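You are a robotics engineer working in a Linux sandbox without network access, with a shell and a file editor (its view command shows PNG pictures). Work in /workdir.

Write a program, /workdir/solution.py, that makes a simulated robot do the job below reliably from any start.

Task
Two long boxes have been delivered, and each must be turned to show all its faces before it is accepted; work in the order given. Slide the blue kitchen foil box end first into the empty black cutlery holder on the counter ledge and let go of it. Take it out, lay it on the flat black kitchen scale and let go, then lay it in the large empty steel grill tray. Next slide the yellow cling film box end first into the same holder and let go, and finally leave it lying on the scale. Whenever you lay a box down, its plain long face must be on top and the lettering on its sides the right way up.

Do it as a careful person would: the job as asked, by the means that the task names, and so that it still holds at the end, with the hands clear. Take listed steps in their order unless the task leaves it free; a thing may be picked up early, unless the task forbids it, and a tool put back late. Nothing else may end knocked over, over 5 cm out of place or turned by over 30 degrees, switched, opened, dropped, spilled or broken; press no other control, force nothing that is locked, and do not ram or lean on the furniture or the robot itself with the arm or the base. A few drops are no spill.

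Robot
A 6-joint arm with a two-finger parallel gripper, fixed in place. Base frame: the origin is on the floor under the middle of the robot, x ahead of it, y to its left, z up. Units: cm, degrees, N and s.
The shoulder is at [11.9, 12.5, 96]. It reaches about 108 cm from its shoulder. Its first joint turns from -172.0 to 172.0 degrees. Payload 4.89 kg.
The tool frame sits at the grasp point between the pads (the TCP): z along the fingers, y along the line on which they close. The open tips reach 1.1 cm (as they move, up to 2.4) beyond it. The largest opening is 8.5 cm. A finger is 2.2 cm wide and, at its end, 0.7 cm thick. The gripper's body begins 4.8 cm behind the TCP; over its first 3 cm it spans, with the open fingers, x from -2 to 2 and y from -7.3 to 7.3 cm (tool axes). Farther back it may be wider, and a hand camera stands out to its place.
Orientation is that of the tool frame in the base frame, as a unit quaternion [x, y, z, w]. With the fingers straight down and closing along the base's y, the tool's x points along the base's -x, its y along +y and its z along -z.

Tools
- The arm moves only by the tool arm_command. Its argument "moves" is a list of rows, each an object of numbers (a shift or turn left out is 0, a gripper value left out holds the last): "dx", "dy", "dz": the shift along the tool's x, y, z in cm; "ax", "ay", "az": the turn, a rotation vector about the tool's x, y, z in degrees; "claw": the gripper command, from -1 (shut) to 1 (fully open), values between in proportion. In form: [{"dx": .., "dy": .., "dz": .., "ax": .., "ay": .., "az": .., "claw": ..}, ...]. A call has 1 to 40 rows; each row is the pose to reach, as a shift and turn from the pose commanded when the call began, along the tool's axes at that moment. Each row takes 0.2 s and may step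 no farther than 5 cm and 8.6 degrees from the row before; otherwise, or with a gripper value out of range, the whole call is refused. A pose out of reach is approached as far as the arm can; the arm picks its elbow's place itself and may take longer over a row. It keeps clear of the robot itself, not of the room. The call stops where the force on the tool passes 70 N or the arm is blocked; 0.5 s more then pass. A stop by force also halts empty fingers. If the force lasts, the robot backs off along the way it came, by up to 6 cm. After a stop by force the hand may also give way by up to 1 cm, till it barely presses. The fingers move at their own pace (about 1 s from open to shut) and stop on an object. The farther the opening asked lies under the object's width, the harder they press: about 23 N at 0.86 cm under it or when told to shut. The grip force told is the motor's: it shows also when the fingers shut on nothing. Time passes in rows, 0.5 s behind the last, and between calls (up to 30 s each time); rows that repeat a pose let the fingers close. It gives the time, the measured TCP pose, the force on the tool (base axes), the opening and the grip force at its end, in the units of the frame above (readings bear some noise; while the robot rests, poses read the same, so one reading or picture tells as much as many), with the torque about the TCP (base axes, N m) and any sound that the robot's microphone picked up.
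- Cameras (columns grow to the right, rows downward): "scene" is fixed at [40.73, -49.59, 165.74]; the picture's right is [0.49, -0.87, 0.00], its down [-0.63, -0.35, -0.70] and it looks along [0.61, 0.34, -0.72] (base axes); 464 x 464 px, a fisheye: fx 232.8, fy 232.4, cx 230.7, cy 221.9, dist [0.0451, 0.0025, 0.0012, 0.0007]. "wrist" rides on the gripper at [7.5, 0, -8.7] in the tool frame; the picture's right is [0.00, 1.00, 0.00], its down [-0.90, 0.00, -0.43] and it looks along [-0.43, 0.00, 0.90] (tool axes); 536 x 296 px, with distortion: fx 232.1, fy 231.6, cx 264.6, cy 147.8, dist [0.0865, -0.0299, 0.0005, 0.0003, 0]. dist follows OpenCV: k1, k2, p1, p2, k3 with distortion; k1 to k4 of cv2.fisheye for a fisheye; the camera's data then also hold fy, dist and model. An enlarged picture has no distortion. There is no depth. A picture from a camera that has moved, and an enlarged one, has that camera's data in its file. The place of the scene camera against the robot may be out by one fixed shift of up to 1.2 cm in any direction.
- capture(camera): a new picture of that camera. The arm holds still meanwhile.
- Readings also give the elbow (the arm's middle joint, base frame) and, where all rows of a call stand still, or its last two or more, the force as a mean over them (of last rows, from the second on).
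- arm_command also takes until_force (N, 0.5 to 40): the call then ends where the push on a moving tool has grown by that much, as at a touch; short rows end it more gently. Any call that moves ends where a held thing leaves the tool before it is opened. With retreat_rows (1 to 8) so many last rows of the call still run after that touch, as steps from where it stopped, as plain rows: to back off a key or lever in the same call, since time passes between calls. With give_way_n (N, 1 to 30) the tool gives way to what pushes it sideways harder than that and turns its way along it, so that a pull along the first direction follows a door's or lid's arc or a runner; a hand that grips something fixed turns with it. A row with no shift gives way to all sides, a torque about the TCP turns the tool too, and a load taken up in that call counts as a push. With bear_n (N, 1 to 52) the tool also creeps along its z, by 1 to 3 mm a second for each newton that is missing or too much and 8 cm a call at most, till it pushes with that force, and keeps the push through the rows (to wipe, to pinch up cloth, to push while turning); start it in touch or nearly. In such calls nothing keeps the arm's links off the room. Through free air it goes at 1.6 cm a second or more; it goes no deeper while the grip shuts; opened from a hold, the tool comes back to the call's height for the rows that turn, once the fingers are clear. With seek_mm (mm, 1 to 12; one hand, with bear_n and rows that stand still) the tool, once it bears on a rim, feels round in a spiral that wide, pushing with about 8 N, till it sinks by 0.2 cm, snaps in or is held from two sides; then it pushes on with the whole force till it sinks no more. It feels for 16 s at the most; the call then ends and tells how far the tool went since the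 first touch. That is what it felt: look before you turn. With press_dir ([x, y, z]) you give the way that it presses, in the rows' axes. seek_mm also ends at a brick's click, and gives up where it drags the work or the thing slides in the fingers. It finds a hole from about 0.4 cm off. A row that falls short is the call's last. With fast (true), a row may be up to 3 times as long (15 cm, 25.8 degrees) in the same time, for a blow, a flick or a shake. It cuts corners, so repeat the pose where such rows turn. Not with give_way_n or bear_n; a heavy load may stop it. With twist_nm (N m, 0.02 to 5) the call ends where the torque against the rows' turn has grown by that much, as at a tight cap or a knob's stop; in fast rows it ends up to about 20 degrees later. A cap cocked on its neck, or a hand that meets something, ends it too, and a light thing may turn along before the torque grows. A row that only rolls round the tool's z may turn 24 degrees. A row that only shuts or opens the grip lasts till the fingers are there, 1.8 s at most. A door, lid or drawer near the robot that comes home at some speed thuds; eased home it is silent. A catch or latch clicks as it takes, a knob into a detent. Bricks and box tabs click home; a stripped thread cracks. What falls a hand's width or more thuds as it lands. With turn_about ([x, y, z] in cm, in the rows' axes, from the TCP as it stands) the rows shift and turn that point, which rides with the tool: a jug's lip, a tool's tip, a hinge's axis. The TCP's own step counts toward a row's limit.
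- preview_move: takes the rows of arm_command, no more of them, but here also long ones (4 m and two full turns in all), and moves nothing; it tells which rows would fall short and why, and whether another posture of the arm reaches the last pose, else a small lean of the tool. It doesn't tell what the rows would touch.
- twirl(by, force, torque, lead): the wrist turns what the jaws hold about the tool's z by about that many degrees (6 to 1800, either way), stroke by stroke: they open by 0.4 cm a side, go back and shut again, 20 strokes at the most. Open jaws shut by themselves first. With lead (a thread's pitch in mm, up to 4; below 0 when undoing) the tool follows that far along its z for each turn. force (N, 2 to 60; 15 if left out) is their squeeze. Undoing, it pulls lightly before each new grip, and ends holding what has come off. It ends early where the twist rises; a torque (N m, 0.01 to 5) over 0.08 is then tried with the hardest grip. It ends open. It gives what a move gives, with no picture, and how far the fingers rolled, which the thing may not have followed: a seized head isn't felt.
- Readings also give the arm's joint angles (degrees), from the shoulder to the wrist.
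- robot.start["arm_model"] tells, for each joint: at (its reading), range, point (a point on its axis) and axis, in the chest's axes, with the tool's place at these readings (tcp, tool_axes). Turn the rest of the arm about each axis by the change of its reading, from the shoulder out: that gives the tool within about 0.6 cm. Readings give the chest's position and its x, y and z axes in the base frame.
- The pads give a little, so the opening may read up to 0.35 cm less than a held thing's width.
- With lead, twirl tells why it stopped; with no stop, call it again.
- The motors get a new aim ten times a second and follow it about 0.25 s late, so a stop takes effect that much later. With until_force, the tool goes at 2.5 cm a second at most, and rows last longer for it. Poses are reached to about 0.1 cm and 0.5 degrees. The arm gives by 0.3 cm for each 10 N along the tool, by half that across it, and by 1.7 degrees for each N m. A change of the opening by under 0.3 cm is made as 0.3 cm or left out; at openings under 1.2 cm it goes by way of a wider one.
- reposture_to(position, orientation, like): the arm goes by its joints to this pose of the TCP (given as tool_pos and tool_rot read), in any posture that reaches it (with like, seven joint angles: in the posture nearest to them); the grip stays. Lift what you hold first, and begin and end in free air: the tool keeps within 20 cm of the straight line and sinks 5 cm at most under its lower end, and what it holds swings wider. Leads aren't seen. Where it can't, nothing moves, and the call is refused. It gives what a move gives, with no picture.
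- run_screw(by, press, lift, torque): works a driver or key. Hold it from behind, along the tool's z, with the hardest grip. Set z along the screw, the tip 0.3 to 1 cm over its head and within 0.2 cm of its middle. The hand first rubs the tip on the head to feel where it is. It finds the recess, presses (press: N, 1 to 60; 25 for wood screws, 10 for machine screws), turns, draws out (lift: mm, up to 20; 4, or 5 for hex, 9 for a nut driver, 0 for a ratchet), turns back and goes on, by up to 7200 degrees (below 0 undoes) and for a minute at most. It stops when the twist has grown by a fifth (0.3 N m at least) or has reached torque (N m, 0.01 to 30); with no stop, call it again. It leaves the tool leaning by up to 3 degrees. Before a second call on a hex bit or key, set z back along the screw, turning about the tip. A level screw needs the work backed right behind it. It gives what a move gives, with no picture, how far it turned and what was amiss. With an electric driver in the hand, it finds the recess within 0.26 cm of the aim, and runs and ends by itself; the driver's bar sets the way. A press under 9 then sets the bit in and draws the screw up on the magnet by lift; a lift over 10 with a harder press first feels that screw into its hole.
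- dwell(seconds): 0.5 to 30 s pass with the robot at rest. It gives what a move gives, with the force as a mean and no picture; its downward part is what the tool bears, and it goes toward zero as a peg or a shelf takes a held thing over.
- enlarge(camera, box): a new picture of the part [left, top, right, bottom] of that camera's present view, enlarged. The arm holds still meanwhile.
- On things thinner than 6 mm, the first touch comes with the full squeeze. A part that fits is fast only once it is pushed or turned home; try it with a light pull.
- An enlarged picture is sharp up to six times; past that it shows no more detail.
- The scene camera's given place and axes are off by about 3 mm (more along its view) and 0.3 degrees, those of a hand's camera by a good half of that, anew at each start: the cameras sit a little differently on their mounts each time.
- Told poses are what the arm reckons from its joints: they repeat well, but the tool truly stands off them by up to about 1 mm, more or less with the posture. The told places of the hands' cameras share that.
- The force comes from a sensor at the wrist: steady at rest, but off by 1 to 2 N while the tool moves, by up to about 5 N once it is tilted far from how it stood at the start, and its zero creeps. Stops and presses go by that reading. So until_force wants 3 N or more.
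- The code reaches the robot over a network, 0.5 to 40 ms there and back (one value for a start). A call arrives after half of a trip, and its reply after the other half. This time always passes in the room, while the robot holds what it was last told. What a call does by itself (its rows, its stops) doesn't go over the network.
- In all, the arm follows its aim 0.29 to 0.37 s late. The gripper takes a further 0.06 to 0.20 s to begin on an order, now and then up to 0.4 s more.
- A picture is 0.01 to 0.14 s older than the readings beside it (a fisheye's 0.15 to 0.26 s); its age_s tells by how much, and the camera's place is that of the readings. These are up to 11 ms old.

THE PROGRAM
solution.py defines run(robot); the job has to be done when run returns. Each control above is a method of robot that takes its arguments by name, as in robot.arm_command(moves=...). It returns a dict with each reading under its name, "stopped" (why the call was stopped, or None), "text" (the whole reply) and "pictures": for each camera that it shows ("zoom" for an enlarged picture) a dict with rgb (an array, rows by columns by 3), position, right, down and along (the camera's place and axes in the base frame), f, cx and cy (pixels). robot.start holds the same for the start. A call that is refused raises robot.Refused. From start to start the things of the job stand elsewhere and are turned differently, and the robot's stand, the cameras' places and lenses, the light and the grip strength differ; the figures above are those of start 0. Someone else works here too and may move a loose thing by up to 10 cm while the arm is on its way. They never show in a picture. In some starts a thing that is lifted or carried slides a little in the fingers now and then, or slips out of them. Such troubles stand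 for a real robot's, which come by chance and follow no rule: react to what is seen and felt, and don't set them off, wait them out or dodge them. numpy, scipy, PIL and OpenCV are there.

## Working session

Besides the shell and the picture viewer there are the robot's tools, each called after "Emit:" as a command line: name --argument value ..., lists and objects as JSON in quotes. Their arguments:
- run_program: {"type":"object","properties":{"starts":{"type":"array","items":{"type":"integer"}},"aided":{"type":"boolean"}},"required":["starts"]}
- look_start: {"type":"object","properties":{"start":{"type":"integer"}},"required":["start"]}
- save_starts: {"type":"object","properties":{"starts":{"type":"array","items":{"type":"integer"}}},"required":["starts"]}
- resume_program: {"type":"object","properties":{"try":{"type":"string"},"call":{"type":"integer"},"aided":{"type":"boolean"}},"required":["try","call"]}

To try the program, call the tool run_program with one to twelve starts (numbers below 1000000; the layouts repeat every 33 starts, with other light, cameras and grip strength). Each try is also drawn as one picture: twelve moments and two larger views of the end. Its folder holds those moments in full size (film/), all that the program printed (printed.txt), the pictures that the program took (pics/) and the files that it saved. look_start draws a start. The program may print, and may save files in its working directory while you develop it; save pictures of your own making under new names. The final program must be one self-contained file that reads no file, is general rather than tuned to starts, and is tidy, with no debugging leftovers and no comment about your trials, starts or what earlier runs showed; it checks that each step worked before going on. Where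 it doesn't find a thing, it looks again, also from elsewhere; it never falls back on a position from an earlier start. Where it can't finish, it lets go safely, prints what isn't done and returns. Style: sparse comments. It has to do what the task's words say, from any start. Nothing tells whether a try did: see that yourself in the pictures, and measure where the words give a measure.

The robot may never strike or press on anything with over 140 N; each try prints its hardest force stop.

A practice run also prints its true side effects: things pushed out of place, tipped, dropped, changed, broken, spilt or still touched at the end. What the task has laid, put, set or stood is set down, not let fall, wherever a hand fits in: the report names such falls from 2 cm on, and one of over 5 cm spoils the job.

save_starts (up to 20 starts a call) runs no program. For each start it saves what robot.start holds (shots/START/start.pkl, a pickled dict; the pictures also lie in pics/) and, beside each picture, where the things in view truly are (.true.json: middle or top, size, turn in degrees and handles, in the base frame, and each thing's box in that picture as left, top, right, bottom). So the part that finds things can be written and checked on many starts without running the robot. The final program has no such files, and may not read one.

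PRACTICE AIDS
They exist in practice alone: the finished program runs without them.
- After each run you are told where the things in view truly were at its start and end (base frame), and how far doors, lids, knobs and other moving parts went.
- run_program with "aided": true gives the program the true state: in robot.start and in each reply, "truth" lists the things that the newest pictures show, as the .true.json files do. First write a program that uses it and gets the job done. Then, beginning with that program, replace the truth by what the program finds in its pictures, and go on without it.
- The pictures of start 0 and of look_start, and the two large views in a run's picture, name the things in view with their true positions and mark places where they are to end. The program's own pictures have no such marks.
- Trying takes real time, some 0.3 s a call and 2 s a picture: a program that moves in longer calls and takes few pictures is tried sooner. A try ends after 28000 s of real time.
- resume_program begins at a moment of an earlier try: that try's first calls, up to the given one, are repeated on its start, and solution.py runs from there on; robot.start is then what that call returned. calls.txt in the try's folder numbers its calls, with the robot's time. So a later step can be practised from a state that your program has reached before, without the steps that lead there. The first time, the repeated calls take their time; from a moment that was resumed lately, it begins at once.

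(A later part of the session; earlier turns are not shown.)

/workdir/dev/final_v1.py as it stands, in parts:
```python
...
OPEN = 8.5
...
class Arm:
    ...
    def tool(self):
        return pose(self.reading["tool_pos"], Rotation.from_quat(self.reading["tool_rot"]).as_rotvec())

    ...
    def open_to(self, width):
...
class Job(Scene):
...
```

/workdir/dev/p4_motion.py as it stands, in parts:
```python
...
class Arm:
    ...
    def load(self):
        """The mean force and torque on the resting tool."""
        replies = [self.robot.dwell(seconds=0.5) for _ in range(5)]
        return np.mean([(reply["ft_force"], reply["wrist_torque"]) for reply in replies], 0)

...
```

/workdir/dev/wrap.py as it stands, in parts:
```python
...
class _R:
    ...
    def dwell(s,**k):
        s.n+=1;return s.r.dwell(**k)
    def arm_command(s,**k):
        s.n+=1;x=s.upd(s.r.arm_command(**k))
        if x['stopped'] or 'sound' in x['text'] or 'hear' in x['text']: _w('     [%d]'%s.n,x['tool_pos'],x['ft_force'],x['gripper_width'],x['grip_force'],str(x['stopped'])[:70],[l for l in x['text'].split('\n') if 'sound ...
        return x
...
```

View /workdir/runs/021_start1026/film.png

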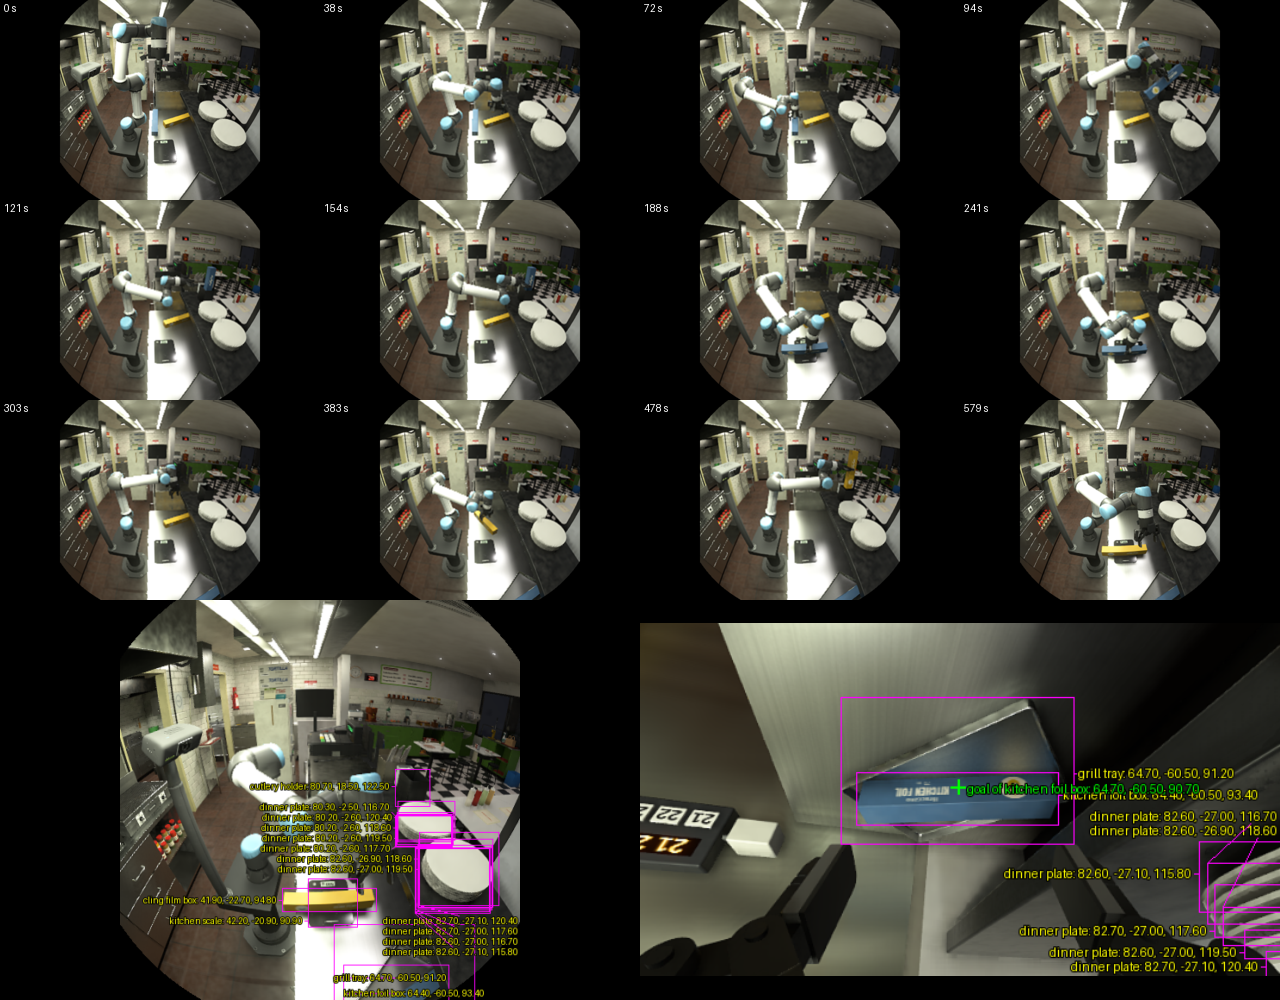

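```bash
cd /workdir/dev; cat p4_motion.py; cat wrap.py; cat build.sh
```

```text
# ---------------------------------------------------------------- keeping clear

JOINT_SWEEP = np.array([70.0, 70.0, 55.0, 35.0, 30.0, 18.0])


class Space:
    """The clearance of the arm, and of a box that it holds, from a set of solids and from itself."""

    def __init__(self, solids, width=OPEN, grasp=None):
        self.solids, self.grasp = list(solids), grasp
        self.spheres = hand_spheres(width)
        if grasp is not None:
            self.spheres = np.vstack([self.spheres, np.c_[apply(inv(grasp), BOX_SPHERES[:, :3]), BOX_SPHERES[:, 3]]])

    def gaps(self, q):
        tools, links = arm_at(q)
        carried = self.spheres[:, :3] @ tools[:, :3, :3].transpose(0, 2, 1) + tools[:, None, :3, 3]
        points = np.concatenate([links[:, 3:], carried], 1)
        room = np.min([distance_to(solid, points) for solid in self.solids], 0)
        far = links[:, :FAR_LINKS]
        squares = dot(carried, carried)[..., None] + dot(far, far)[:, None] - 2 * carried @ far.transpose(0, 2, 1)
        own = (np.sqrt(abs(squares)) - LINK_RADII[:FAR_LINKS]).min(-1)
        room[:, -own.shape[1]:] = np.minimum(room[:, -own.shape[1]:], own)
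        return room - np.r_[LINK_RADII[3:], self.spheres[:, 3]], tools

    def end_cost(self, tools):
        """Dislikes things just past the ends of the held box, which may slide along itself unseen."""
        points = (tools @ inv(self.grasp) @ np.array([(-22, 0, 0, 1), (22, 0, 0, 1)]).T)[:, :3].transpose(0, 2, 1)
        room = np.min([distance_to(solid, points) for solid in self.solids], 0)
        return (np.maximum(7 - room, 0) ** 2).sum(1)

    def clearance(self, tools):
        """The least gap at each tool pose; -inf where the arm cannot take it."""
        q = joints_for(tools)
        reached = in_range(q)
        least = np.full(reached.shape, -np.inf)
        if reached.any():
            least[reached] = self.gaps(q[reached])[0].min(1)
        return least


def resample(path, step=None, count=None):
    along = np.r_[0, np.cumsum(np.linalg.norm(np.diff(path, axis=0) * JOINT_SWEEP, axis=1) + 1e-6)]
    at = np.linspace(0, along[-1], count or int(along[-1] / step) + 2)
    return np.stack([np.interp(at, along, joint) for joint in path.T], 1)


def find_path(space, start, goal, room=None, rounds=4):
    """A smooth way through joint space between two tool poses, as tool poses; None if there is none."""
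    ends = joints_for([start, goal])
    if not np.isfinite(ends).all():
        return None
    needed = min(1.5, space.gaps(ends)[0].min() - 0.25)
    inward = X if room is None else room[:3, 0]
    rng = np.random.default_rng(0)

    def penalty(q):
        gaps, tools = space.gaps(q)
        cost = (np.maximum(7 - gaps, 0) ** 2).sum(1) * 0.1 + 12 * np.maximum(5 - gaps.min(1), 0) ** 2
        cost += (np.maximum(3 - gaps, 0) ** 2).sum(1) * 6
        if space.grasp is not None:
            middle = (tools @ inv(space.grasp))[:, :3, 3]
            cost += np.maximum(12 - (middle - room[:3, 3]) @ inward, 0) ** 2 * 0.3 + 3 * space.end_cost(tools)
        return cost

    def guess():
        ways = [shifted(T, Z * up - inward * back) for T, (back, ups) in
                zip((start, goal), [(rng.uniform(0, 20), (0, rng.uniform(0, 35))) for _ in "ab"]) for up in ups]
        vias = joints_for(ways)[[0, 1, 3, 2]]
        vias = vias[in_range(vias) & (abs(vias[:, 5] - ends[[0, 0, 1, 1], 5]) < 1)]
        return resample(np.vstack([ends[0], vias, ends[1]]), count=count)

    def objective(inner):
        path = np.vstack([ends[0], inner.reshape(-1, 6) / JOINT_SWEEP, ends[1]])
        steps = np.diff(path, axis=0) * JOINT_SWEEP
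        nudged = path[1:-1, None] + np.vstack([np.zeros(6), np.diag(1e-3 / JOINT_SWEEP)])
        costs = penalty(nudged.reshape(-1, 6)).reshape(-1, 7)
        slope = (costs[:, 1:] - costs[:, :1]) / 1e-3 + 4 * (steps[:-1] - steps[1:])
        return costs[:, 0].sum() + 2 * (steps ** 2).sum(), slope.ravel()

    direct = resample(ends, step=1.5)
    if space.gaps(direct)[0].min() > (4 if len(direct) > 12 else needed) and space.grasp is None:
        return arm_at(direct)[0]
    count = int(np.clip(len(direct) / 2 + 8, 10, 40))
    bounds = list(zip(np.minimum(JOINT_MIN, ends.min(0)) * JOINT_SWEEP,
                      np.maximum(JOINT_MAX, ends.max(0)) * JOINT_SWEEP)) * (count - 2)
    for _ in range(rounds):
        guesses = [resample(ends, count=count)] + [guess() for _ in range(25)]
        first = min(guesses, key=lambda p: penalty(p).sum() + 2 * ((np.diff(p, axis=0) * JOINT_SWEEP) ** 2).sum())
        best = minimize(objective, (first[1:-1] * JOINT_SWEEP).ravel(), jac=True, method="L-BFGS-B",
                        bounds=bounds, options={"maxiter": 80, "ftol": 1e-4}).x
        path = resample(np.vstack([ends[0], best.reshape(-1, 6) / JOINT_SWEEP, ends[1]]), step=1.0)
        if space.gaps(path)[0].min() > needed:
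            return arm_at(path)[0]
    return None


# ---------------------------------------------------------------- driving the arm

class Setback(Exception):
    """A step did not work out; look again and repeat it."""


class Arm:
    def __init__(self, robot):
        self.robot, self.reading = robot, robot.start
        self.aim = self.tool
        self.claw = 1.0

    @property
    def tool(self):
        return pose(self.reading["tool_pos"], Rotation.from_quat(self.reading["tool_rot"]).as_rotvec())

    @property
    def width(self):
        return self.reading["gripper_width"]

    @property
    def gripping(self):
        return self.reading["grip_force"] > 6 and self.width > 5.2

    def send(self, poses, **options):
        rows = []
        for T in poses:
            D = inv(self.aim) @ T
            values = (*D[:3, 3], *rotvec_of(D) / DEG, self.claw)
            rows.append(dict(zip(("dx", "dy", "dz", "ax", "ay", "az", "claw"), map(float, values))))
        try:
            self.reading = self.robot.arm_command(moves=rows, **options)
        except self.robot.Refused as refusal:
            raise Setback(f"the arm refused a move ({refusal})")
        distance, angle = gap(self.tool, poses[-1])
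        arrived = not self.reading["stopped"] and distance < 1.2 and angle < 3 * DEG
        self.aim = poses[-1] if arrived else self.tool
        return arrived

    def follow(self, way, pace=1.0, **options):
        """Goes along closely spaced poses, easing in and out; tells whether it got to the last."""
        way = [self.aim, *way]
        moves = [gap(a, b) for a, b in zip(way, way[1:])]
        rows = np.r_[0, np.cumsum([max(d / 4.0, a / (7 * DEG)) / pace + 1e-6 for d, a in moves])]
        n = int(rows[-1]) + 3
        speed = np.minimum(np.minimum(np.arange(1, n + 1), np.arange(n, 0, -1)), 3)
        poses = []
        for at in np.cumsum(speed) / speed.sum() * rows[-1]:
            i = int(np.clip(np.searchsorted(rows, at), 1, len(way) - 1))
            D, t = inv(way[i - 1]) @ way[i], (at - rows[i - 1]) / (rows[i] - rows[i - 1])
            poses.append(way[i - 1] @ pose(D[:3, 3] * t, rotvec_of(D) * t))
        poses.append(poses[-1])
        for part in np.array_split(np.array(poses), (len(poses) + 39) // 40):
            if not self.send(part, **options):
                return False
        self.aim = self.tool
        return True

    def line(self, goal, pace=0.5, **options):
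        return self.follow(straight(self.aim, goal), pace, **options)

    def open_to(self, width):
        self.claw = float(np.clip(2 * width / OPEN - 1, -1, 1))
        self.send([self.aim] * 3)
        for _ in range(4):
            before = self.width
            self.send([self.aim])
            if abs(self.width - before) < 0.05:
                break

    def load(self):
        """The mean force and torque on the resting tool."""
        replies = [self.robot.dwell(seconds=0.5) for _ in range(5)]
        return np.mean([(reply["ft_force"], reply["wrist_torque"]) for reply in replies], 0)

    def picture(self):
        tool = self.tool
        data = self.robot.capture(camera="wrist")["pictures"]["wrist"]
        return Picture(data, hand_solids(tool, self.width), arm_at(joints_for([tool]))[1][0])


def looking(eye, target, up):
    """The tool pose that puts the wrist camera at eye, facing target, with up at the picture's top."""
    along = unit(target - eye)
    down = unit(along * (up @ along) - up)
    axes = np.c_[np.cross(down, along), down, along] @ EYE_AXES
    return frame(eye - axes @ EYE, axes[:, 0], axes[:, 2])


def viewpoints(points, space, screens, now, inward, shun):
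    """Reachable tool poses that show the points past the hand and the screens, best first."""
    middle = points.mean(0)
    holding = space.grasp is not None
    sideways = (-39, -30, 30, 39) if holding else (0,)
    aims = [pose(EYE) @ pose(rotvec=EYE_AXES[0] * a * DEG) @ pose(rotvec=EYE_AXES[1] * b * DEG) @ pose(-EYE)
            for a in (-2, -12) for b in sideways]
    tools = []
    for distance, rise, turn in itertools.product((28, 36, 44, 52), (25, 38, 50, 62, 74, 85), range(-75, 76, 15)):
        ahead = Rotation.from_rotvec(turn * DEG * Z).apply(inward)
        T = looking(middle + distance * (np.sin(rise * DEG) * Z - np.cos(rise * DEG) * ahead), middle, -ahead)
        tools += [T @ aim for aim in aims]
    tools = np.array(tools)
    tools = tools[space.clearance(tools) > 3.5]
    eyes = tools[:, :3, :3] @ EYE + tools[:, :3, 3]
    local = (points - tools[:, None, :3, 3]) @ tools[:, :3, :3]
    x, y, z = np.moveaxis((local - EYE) @ EYE_AXES.T, -1, 0)
    seen = (abs(x) < 1.02 * z) & (abs(y) < 0.57 * z)
    for solid in hand_solids(pose(), 5.8 if holding else OPEN) + ([(inv(space.grasp), BOX + 0.3)] if holding else []):
        seen &= ~hides(solid, EYE, local)
    for solid in screens:
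        seen &= ~hides(solid, eyes[:, None], points)
    offsets = eyes - middle
    travel = np.linalg.norm((joints_for(tools) - joints_for(now)) * JOINT_SWEEP, axis=1)
    cost = -12 * seen.mean(1) + np.linalg.norm(offsets, axis=1) / 25 + travel / 60 - 1.5 * unit(offsets)[:, 2]
    if holding:
        cost += 2 * abs((tools @ inv(space.grasp))[:, 2, 0]) + 0.1 * space.end_cost(tools)
    for eye in shun:
        cost += 4 * np.maximum(1 - np.arccos(np.clip(unit(offsets) @ unit(eye - middle), -1, 1)) / (30 * DEG), 0)
    return tools[np.argsort(cost)]


# ---------------------------------------------------------------- grasps

def grasp_at(offset, pitch, side):
    """The tool in the box's frame, coming at the plain face and leaning toward the box's +x end by pitch."""
    depth = min(2.3, 2.55 * np.cos(pitch) - 1.1 * abs(np.sin(pitch)))
    return pose((offset, 0, BOX[2] - depth), pitch * Y) @ frame((0, 0, 0), side * X, -Z)


def grasps_within(reach, step):
    """Grasps on the plain face that keep the camera off the box, and how much each is disliked."""
    found = [(grasp_at(offset, pitch * DEG, side), 0.3 * offset ** 2 + (pitch / 30) ** 2) for offset, pitch, side
             in itertools.product(np.arange(-reach, reach + 0.1, step), range(-45, 46, 5), (-1, 1))]
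    return map(np.array, zip(*[(G, cost) for G, cost in found if apply(G, CAMERA)[2] > BOX[2] + 3.5]))


def rake_at(offset, lean):
    """The open fingers, camera underneath, just behind the box's top edge at +y and leaning over it."""
    along, under = np.array([0, np.sin(lean), -np.cos(lean)]), np.array([0, -np.cos(lean), -np.sin(lean)])
    return frame((offset, BOX[1] + RAKE_GAP, BOX[2]) - 1.1 * under + 0.9 * along, under, along)


RAKE_GAP = 1.5
GRASPS, GRASP_COSTS = grasps_within(3, 1.0)
DRAGS, DRAG_COSTS = grasps_within(7.5, 1.5)
RAKES, RAKE_COSTS = map(np.array, zip(*[(rake_at(offset, lean * DEG), 0.05 * offset ** 2 + (lean / 40) ** 2)
                                        for offset in range(-10, 11, 2) for lean in range(25, 61, 5)]))


# ---- DEV WRAPPER
import pickle, time, traceback
_NAMES={'blue':'kitchen foil box','yellow':'cling film box','holder':'cutlery holder','scale':'kitchen scale pan','tray':'grill tray'}
_T={};_LOG=[];_F=open('trace.txt','w');_t0=time.time()
def _w(*a): print(*a,file=_F,flush=True)
def _err(name,T):
    t=_T.get(_NAMES.get(name))
    if t is None or T is None: return ''
    c=np.array(t.get('centre',t.get('top')),float)
    if name=='scale': c=apply(pose(c,t['yaw']*DEG*Z),(0,-1.8,-.9))
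    d=(T[:3,3]-c)@T[:3,:3]
    return 'err %.2f %.2f %.2f yaw %.1f tilt %s/%.1f'%(*d,(yaw_of(T)/DEG-t['yaw']+90)%180-90,t.get('tilt'),np.arcsin(T[2,0])/DEG)
class _R:
    def __init__(s,r): s.r=r;s.start=r.start;s.Refused=r.Refused;s.n=0;s.upd(r.start)
    def upd(s,x):
        for t in x.get('truth',[]) or []: _T[t['name']]=t
        return x
    def capture(s,**k):
        s.n+=1;x=s.upd(s.r.capture(**k));s.last=x;return x
    def dwell(s,**k):
        s.n+=1;return s.r.dwell(**k)
    def arm_command(s,**k):
        s.n+=1;x=s.upd(s.r.arm_command(**k))
        if x['stopped'] or 'sound' in x['text'] or 'hear' in x['text']: _w('     [%d]'%s.n,x['tool_pos'],x['ft_force'],x['gripper_width'],x['grip_force'],str(x['stopped'])[:70],[l for l in x['text'].split('\n') if 'sound' in l or 'hear' in l])
        return x
    def __getattr__(s,n): return getattr(s.r,n)
def _hook(cls,name,post):
    f=getattr(cls,name)
    def g(self,*a,**k):
        try: r=f(self,*a,**k)
        except Setback as e:
            _w('  !!',name,e);raise
        post(self,r,*a,**k);return r
    setattr(cls,name,g)
_J=[]
def _pic(self,r):
    r.n=self.robot.n;j=_J[0]
    _LOG.append(dict(n=r.n,pic=self.robot.last['pictures']['wrist'],tool=self.tool,width=self.width,truth=dict(_T),things=dict(j.things),held=j.held,grasp=j.grasp))
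_hook(Arm,'picture',_pic)
def _find(s,r,name,pics,guess): _w('   find',name,[p.n for p in pics],'s%.2f v%.2f'%(r.score,r.seen),_err(name,r.pose))
_hook(Scene,'find',_find)
_hook(Scene,'locate',lambda s,r,name:_w('  located',name,_err(name,s.things[name])))
_hook(Scene,'survey',lambda s,r:_w('room',inv(s.room)[:2,3].round(1),round(yaw_of(s.room)/DEG),'cast %.2f'%s.cast))
def _g(G): return 'off %.1f depth %.2f pitch %.1f side %d'%(G[0,3],3-max(abs(G[2,3]),abs(G[1,3])),np.arcsin(-G[0,2])/DEG,np.sign(G[0,0]))
_hook(Job,'pick',lambda s,r,c,G:_w(' picked',c,_g(G),'t=%.0f'%(time.time()-_t0)))
_hook(Job,'slide',lambda s,r,c,p:_w(' slid',c))
_hook(Job,'put',lambda s,r,p,g:_w(' put',p,'yaw',round((yaw_of(inv(s.things.get(p,s.room))@g)/DEG+90)%180-90)))
_hook(Scene,'read_faces',lambda s,r,c,p:_w('  faces',roll_votes(s.views(c,p),s.things[c]).round(1),'up %.1f'%s.things[c][2,2]))
_ps=plan_slide
def plan_slide(s,c,p):
    r=_ps(s,c,p);_w(' plan_slide',None if r is None else (r[0][:3,3].round(1),r[0][:3,2].round(2),r[1].round(1),r[2]));return r
def _wr(s): return np.r_[s.arm.reading['ft_force'],s.arm.reading['wrist_torque']]
def _rc(s,r,c):
    s._z=_wr(s);_w('  recheck',_err(c,s.things[c]))
_hook(Job,'recheck',_rc)
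_b=Job.balance
def _bal(s,f,t):
    b=s.arm.tool@inv(s.grasp);_w('  balance',f.round(2),'com',((b[:3,3]-s.arm.tool[:3,3]-100*np.cross(Z,t)/min(f[2],-.5))@b[:3,:3])[:2].round(2),_err(s.held,b));_b(s,f,t)
Job.balance=_bal
_hook(Job,'grip',lambda s,r,c:_w('  grip %.2f'%s.squeeze,s.arm.width,s.arm.reading['grip_force']))
_hook(Scene,'check_grasp',lambda s,r,p:_w('  in hand [%d]'%s.arm.robot.n,_g(s.grasp),_err(s.held,s.arm.tool@inv(s.grasp))))
_hook(Job,'lower',lambda s,r,g:_w('  lower',r,'%.2f'%(s.arm.tool-g)[2,3]))
_hook(Job,'complete',lambda s,r,c,p:_w('DONE',c,p,'[%d]'%s.arm.robot.n))
_i=Job.__init__
def _init(s,r): _i(s,r);_J.append(s)
Job.__init__=_init
_run=run
def run(robot):
    try: _run(_R(robot))
    except Exception: _w(traceback.format_exc());print(traceback.format_exc()[-300:])
    pickle.dump(dict(log=_LOG,room=_J[0].room,cast=_J[0].cast),open('log.pkl','wb'))
cd /workdir/dev; cat p1_geom.py p2_vision.py p3_finders.py p4_motion.py p5_job.py > ../solution.py
[ "$1" = dev ] && cat wrap.py >> ../solution.py
python3 -m py_compile ../solution.py && echo built
```

```bash
cd /workdir
cat > dev/capsheet.py <<'E'
import sys,glob,json,cv2,numpy as np
d=glob.glob('/workdir/runs/'+sys.argv[1]+'*')[0]
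caps=[int(l.split()[0]) for l in open(d+'/calls.txt') if 'capture' in l]
fs=sorted(glob.glob(d+'/pics/*_wrist.png'),key=lambda f:int(f.split('/')[-1].split('_')[0]))
print(len(caps),len(fs),[f.split('/')[-1] for f in fs[:3]+fs[-3:]])
off=int(sys.argv[2]); ims=[]
for n in map(int,sys.argv[3:]):
    f=fs[caps.index(n)+off]; j=json.load(open(f[:-3]+'json')); im=cv2.imread(f)
    print(n,f.split('/')[-1],np.round(j['position'],1),np.round(j['along'],2))
    im=cv2.resize(im,(430,237),interpolation=cv2.INTER_AREA);cv2.putText(im,str(n),(3,14),0,.5,(0,0,255));ims.append(im)
ims+=[ims[0]*0]*(-len(ims)%3)
cv2.imwrite('/workdir/dev/a.png',np.vstack([np.hstack(ims[i:i+3]) for i in range(0,len(ims),3)]))
E
python3 dev/capsheet.py 021_start1026 1 151 153 162 164 175 179 188 190 199 201 210 215 219 221 234 236 245 255
```

```text
86 87 ['000_wrist.png', '002_wrist.png', '005_wrist.png', '334_wrist.png', '336_wrist.png', '338_wrist.png']
151 182_wrist.png [ 48.5  11.2 116.2] [ 0.23  0.11 -0.97]
153 184_wrist.png [ 52.8  13.3 110.4] [ 0.22  0.11 -0.97]
162 194_wrist.png [ 55.9  14.9 106.2] [ 0.23  0.11 -0.97]
164 196_wrist.png [ 56.1  14.9 113.3] [ 0.23  0.11 -0.97]
175 208_wrist.png [ 42.5  11.4 113.3] [-0.15  0.2  -0.97]
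179 212_wrist.png [ 42.5  11.3 106.2] [-0.15  0.21 -0.97]
188 222_wrist.png [ 39.4  15.6 115.9] [ 0.2  -0.29 -0.94]
190 225_wrist.png [ 39.   16.  108.4] [ 0.2  -0.28 -0.94]
199 234_wrist.png [ 38.8  16.5 103. ] [ 0.2  -0.29 -0.94]
201 236_wrist.png [ 38.8  16.6 110. ] [ 0.2  -0.3  -0.93]
210 246_wrist.png [ 38.9  16.4 106.9] [ 0.19 -0.29 -0.94]
215 251_wrist.png [ 34.7   9.1 120.6] [ 0.44  0.16 -0.88]
219 256_wrist.png [ 39.1  15.3 115.9] [ 0.2  -0.29 -0.94]
221 258_wrist.png [ 39.   16.1 108.5] [ 0.2  -0.29 -0.94]
234 272_wrist.png [ 38.7  16.4 103. ] [ 0.2  -0.28 -0.94]
236 274_wrist.png [ 38.7  16.4 110. ] [ 0.2  -0.28 -0.94]
245 283_wrist.png [ 71.1  17.3 154.3] [0.93 0.11 0.34]
255 294_wrist.png [ 54.9  15.8 144.2] [ 0.97  0.1  -0.22]
```

View /workdir/dev/a.png

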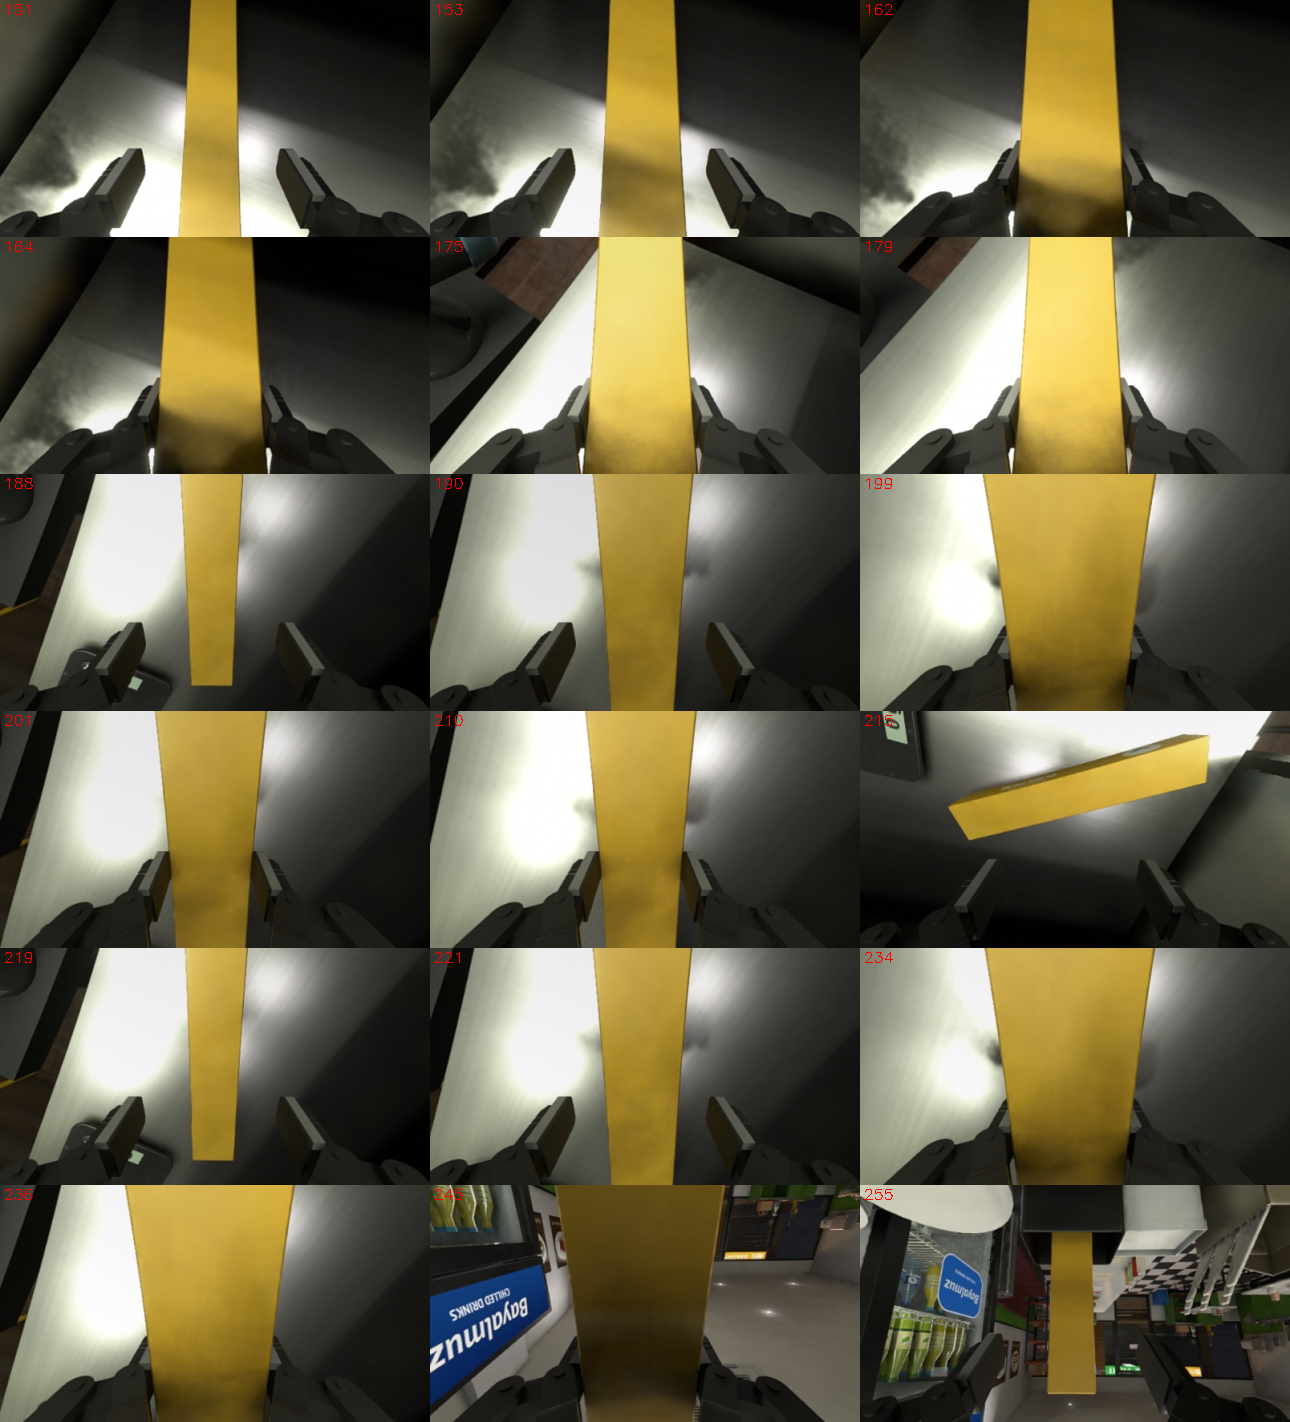

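```bash
cd /workdir; cmp solution.py dev/final_v1.py
cat > solution.py <<'E'
def run(robot):
    s = robot.start
    print({k: s.get(k) for k in ("clock", "tool_pos", "ft_force", "wrist_torque", "gripper_width", "grip_force", "stopped")})
    print([l for l in s["text"].split("\n") if "sound" in l or "hear" in l])
E
```

```text
(no output)
```

Emit:
resume_program --try "021_start1026" --call 200

```text
start 1026: the program ran to its end; ended at 399 s after 0 calls; force stops 0; side effects: cling box is still touched; picture: runs/022_start1026/film.png
truly, at the start (base frame, cm): kitchen foil box middle [32.0, 12.3, 93.0], turned 93.0 degrees; cutlery holder middle [80.7, 18.5, 122.5], turned 96.0 degrees; kitchen scale pan top [42.4, -22.7, 91.8], turned -174.0 degrees; grill tray middle [64.7, -60.5, 91.2], turned -129.0 degrees; cling film box middle [56.7, 15.2, 93.0], turned -154.0 degrees
truly, at the end (base frame, cm): kitchen foil box middle [64.4, -60.5, 93.4], turned -156.0 degrees; cutlery holder middle [80.7, 18.5, 122.5], turned 96.0 degrees; kitchen scale pan top [42.4, -22.7, 91.8], turned -174.0 degrees; grill tray middle [64.7, -60.5, 91.2], turned -129.0 degrees; cling film box middle [41.9, 12.0, 96.2], turned -55.0 degrees; top wrapping bench drawer middle [41.6, 5.2, 70.8], slid to 0.0 (shut 0.0, open 35.2); kitchen scale middle [42.2, -20.9, 90.9], turned -174.0 degrees; dinner plate middle [80.3, -2.6, 115.8], turned -48.0 degrees; dinner plate middle [80.3, -2.5, 116.7], turned 89.0 degrees; dinner plate middle [80.2, -2.6, 117.7], turned -132.0 degrees; dinner plate middle [80.2, -2.6, 118.6], turned -131.0 degrees; dinner plate middle [80.2, -2.6, 119.5], turned -101.0 degrees; dinner plate middle [80.2, -2.6, 120.4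], turned 134.0 degrees
truly, parts that move: kitchen scale tare button slides from 0 (shut) to 2 (open) mm: -0 at the start, -0 to -0 on the way, -0 at the end; top wrapping bench drawer slides from 0 (shut) to 352 (open) mm: 0 at the start, 0 to 0 on the way, 0 at the end
{'clock': 398.7, 'tool_pos': [42.61, 10.99, 100.74], 'ft_force': [-0.1, -1.3, -6.2], 'wrist_torque': [0.15, -0.03, -0.01], 'gripper_width': 5.56, 'grip_force': 20.8, 'stopped': None}
[]
```

```bash
cd /workdir
cat dev/final_v1.py > solution.py; cat >> solution.py <<'E'


def run(robot):
    job = Job(robot); arm = job.arm
    def show(tag, s):
        print(tag, [s.get(k) for k in ("clock", "tool_pos", "ft_force", "gripper_width", "grip_force")], str(s.get("stopped"))[:40], [l[-80:] for l in s["text"].split("\n") if "sound" in l or "hear" in l])
    def rows(dz, n, **k):
        d = arm.tool[:3, :3].T @ (dz * Z)
        arm.reading = robot.arm_command(moves=[dict(zip(("dx", "dy", "dz"), map(float, d * (i + 1) / n))) for i in range(n)], **k)
        show("move", arm.reading)
    for i in range(7):
        show("dwell", robot.dwell(seconds=0.5))
    rows(-0.7, 10, until_force=5)
    rows(-4, 20, until_force=5)
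    arm.aim = arm.tool
    arm.open_to(OPEN); show("open", arm.reading)
E
```

```text
(no output)
```

Emit:
resume_program --try "021_start1026" --call 200

```text
start 1026: the program ran to its end; ended at 414 s after 11 calls; force stops 0; side effects: none; picture: runs/023_start1026/film.png
truly, at the start (base frame, cm): kitchen foil box middle [32.0, 12.3, 93.0], turned 93.0 degrees; cutlery holder middle [80.7, 18.5, 122.5], turned 96.0 degrees; kitchen scale pan top [42.4, -22.7, 91.8], turned -174.0 degrees; grill tray middle [64.7, -60.5, 91.2], turned -129.0 degrees; cling film box middle [56.7, 15.2, 93.0], turned -154.0 degrees
truly, at the end (base frame, cm): kitchen foil box middle [64.4, -60.5, 93.4], turned -156.0 degrees; cutlery holder middle [80.7, 18.5, 122.5], turned 96.0 degrees; kitchen scale pan top [42.4, -22.7, 91.8], turned -174.0 degrees; grill tray middle [64.7, -60.5, 91.2], turned -129.0 degrees; cling film box middle [41.9, 12.0, 93.0], turned -55.0 degrees; top wrapping bench drawer middle [41.6, 5.2, 70.8], slid to 0.0 (shut 0.0, open 35.2); kitchen scale middle [42.2, -20.9, 90.9], turned -174.0 degrees; dinner plate middle [80.3, -2.6, 115.8], turned -48.0 degrees; dinner plate middle [80.3, -2.5, 116.7], turned 89.0 degrees; dinner plate middle [80.2, -2.6, 117.7], turned -132.0 degrees
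truly, parts that move: top wrapping bench drawer slides from 0 (shut) to 352 (open) mm: 0 at the start, 0 to 0 on the way, 0 at the end
dwell [399.7, [42.61, 10.99, 100.73], [-0.4, -1.4, -6.3], 5.56, 21.2] None []
dwell [400.7, [42.61, 10.99, 100.73], [0.0, -1.1, -6.3], 5.56, 21.4] None []
dwell [401.7, [42.61, 10.99, 100.73], [0.0, -1.5, -6.0], 5.56, 21.1] None []
dwell [402.7, [42.61, 10.99, 100.73], [-0.1, -1.2, -6.0], 5.56, 20.8] None []
dwell [403.7, [42.61, 10.99, 100.73], [-0.1, -1.4, -6.0], 5.56, 21.0] None []
dwell [404.7, [42.61, 10.99, 100.73], [0.0, -1.3, -6.3], 5.56, 21.0] None []
dwell [405.8, [42.61, 10.99, 100.73], [0.0, -1.2, -5.9], 5.56, 21.2] None []
move [408.4, [42.65, 10.99, 100.07], [-0.7, -1.5, -5.1], 5.56, 21.2] None []
move [411.8, [42.64, 11.06, 97.56], [0.4, -0.6, -3.3], 5.56, 21.4] stopped in row 15: the force on the tool []
open [414.4, [42.6, 10.94, 97.58], [0.1, -0.9, -1.0], 8.53, 0.1] None []
```

```bash
cd /workdir; cp solution.py dev/probe1.py; cp dev/final_v1.py solution.py
```

```text
(no output)
```

```bash
cd /workdir; md5sum solution.py; sed -n '241,300p' runs/021_start1026/calls.txt | awk '{printf "%s:%s:%s ", $1,$2,substr($4,1,3)}'; echo; echo; sed -n '25,135p' runs/021_start1026/calls.txt | awk '{printf "%s:%s:%s ", $1,$2,substr($4,1,3)}'; echo
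python3 dev/capsheet.py 021_start1026 1 $(awk '$1>=243 && /capture/{print $1}' runs/021_start1026/calls.txt | head -15); ls runs/021_start1026/film; grep -n "^BOX\|^OPEN" solution.py
```

```text
5013ae1a46af7e475532c890e04e02d0  solution.py
241:459.9:dwe 242:466.6:arm 243:466.6:cap 244:470.7:arm 245:470.7:cap 246:472.2:arm 247:478.4:arm 248:484.6:arm 249:487.6:arm 250:489.0:arm 251:490.6:arm 252:491.4:arm 253:494.4:arm 254:496.6:arm 255:496.7:cap 256:499.2:arm 257:499.2:cap 258:501.9:arm 259:501.9:cap 260:505.4:arm 261:505.4:cap 262:510.1:arm 263:510.1:cap 264:515.2:arm 265:516.2:dwe 266:517.2:dwe 267:518.2:dwe 268:519.3:dwe 269:520.3:dwe 270:522.1:arm 271:522.9:arm 272:528.7:arm 273:528.7:cap 274:536.4:arm 275:536.4:cap 276:542.1:arm 277:542.1:cap 278:543.6:arm 279:546.9:arm 280:551.2:arm 281:551.2:cap 282:553.1:arm 283:553.9:arm 284:556.9:arm 285:560.4:arm 286:560.4:cap 287:566.5:arm 288:566.5:cap 289:570.4:arm 290:570.4:cap 291:573.7:arm 292:573.7:cap 293:576.2:arm 294:576.2:cap 295:578.9:arm 296:579.0:cap 

25:56.4:arm 26:56.4:cap 27:62.0:arm 28:62.0:cap 29:66.8:arm 30:66.8:cap 31:72.1:arm 32:73.1:dwe 33:74.1:dwe 34:75.1:dwe 35:76.2:dwe 36:77.2:dwe 37:79.0:arm 38:79.8:arm 39:79.8:cap 40:82.3:arm 41:82.3:cap 42:83.4:dwe 43:84.4:dwe 44:85.4:dwe 45:86.4:dwe 46:87.4:dwe 47:93.7:arm 48:93.7:cap 49:97.9:arm 50:97.9:cap 51:99.4:arm 52:105.6:arm 53:111.8:arm 54:115.3:arm 55:116.9:arm 56:117.7:arm 57:120.7:arm 58:122.9:arm 59:122.9:cap 60:125.5:arm 61:125.5:cap 62:128.3:arm 63:128.3:cap 64:132.9:arm 65:132.9:cap 66:136.6:arm 67:136.7:cap 68:141.4:arm 69:141.4:cap 70:146.4:arm 71:146.4:cap 72:151.3:arm 73:152.3:dwe 74:153.3:dwe 75:154.4:dwe 76:155.4:dwe 77:156.4:dwe 78:158.2:arm 79:159.0:arm 80:160.8:arm 81:161.6:arm 82:163.2:arm 83:164.0:arm 84:169.8:arm 85:169.8:cap 86:177.9:arm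 87:177.9:cap 88:183.6:arm 89:183.6:cap 90:185.1:arm 91:188.3:arm 92:192.2:arm 93:192.2:cap 94:194.1:arm 95:194.9:arm 96:197.9:arm 97:201.4:arm 98:201.4:cap 99:207.5:arm 100:207.5:cap 101:211.4:arm 102:211.4:cap 103:214.6:arm 104:214.6:cap 105:217.5:arm 106:217.5:cap 107:223.3:arm 108:223.3:cap 109:228.2:arm 110:228.2:cap 111:233.5:arm 112:234.5:dwe 113:235.5:dwe 114:236.6:dwe 115:237.6:dwe 116:238.6:dwe 117:241.0:arm 118:241.8:arm 119:241.8:cap 120:244.3:arm 121:244.3:cap 122:245.4:dwe 123:246.4:dwe 124:247.4:dwe 125:248.4:dwe 126:249.4:dwe 127:255.1:arm 128:255.2:cap 129:259.1:arm 130:259.1:cap 131:268.2:arm 132:268.3:cap 133:269.7:arm 134:271.9:arm 135:275.7:arm 
86 87 ['000_wrist.png', '002_wrist.png', '005_wrist.png', '334_wrist.png', '336_wrist.png', '338_wrist.png']
243 281_wrist.png [ 57.9   2.  146.5] [ 0.88 -0.15 -0.46]
245 283_wrist.png [ 71.1  17.3 154.3] [0.93 0.11 0.34]
255 294_wrist.png [ 54.9  15.8 144.2] [ 0.97  0.1  -0.22]
257 296_wrist.png [ 62.6   5.5 149.5] [ 0.74  0.52 -0.43]
259 298_wrist.png [ 58.9  16.3 141.6] [ 0.8   0.08 -0.59]
261 301_wrist.png [ 58.2  15.9 129.9] [0.96 0.11 0.26]
263 303_wrist.png [ 65.5  16.7 128.4] [0.96 0.1  0.27]
273 313_wrist.png [ 70.7  17.3 155. ] [0.96 0.1  0.26]
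275 316_wrist.png [ 37.8  -9.6 133.4] [-0.5  -0.44 -0.74]
277 318_wrist.png [ 37.3 -23.3 113.6] [ 0.27  0.02 -0.96]
281 322_wrist.png [ 37.  -23.2 105.9] [ 0.31  0.02 -0.95]
286 327_wrist.png [ 42.1 -25.2 123.4] [ 0.04  0.29 -0.96]
288 330_wrist.png [ 37.4 -10.4 120.2] [ 0.22 -0.61 -0.76]
290 332_wrist.png [ 35.1 -17.8 118. ] [ 0.28 -0.13 -0.95]
292 334_wrist.png [ 52.2 -28.2 121.3] [ 0.28 -0.76 -0.59]
00_0s.png
01_38s.png
02_72s.png
03_94s.png
04_121s.png
05_154s.png
06_188s.png
07_241s.png
08_303s.png
09_383s.png
10_478s.png
11_579s.png
21:BOX = np.array([17.0, 3.0, 3.0])
139:OPEN = 8.5
215:BOX_SPHERES = np.vstack([chain((-14, 0, 0), (14, 0, 0), 11, 3.0)]
815:OPEN_SPOT = np.array([15.0, -28.0, COUNTER_Z + BOX[2]])
881:BOX_AREAS = [(((0, 55), (y - 45, y)), COUNTER_Z + BOX[2]) for y in (0, -38, -75)] + [(((35, 65), (-40, 5)), LEDGE_Z + 12)]
```

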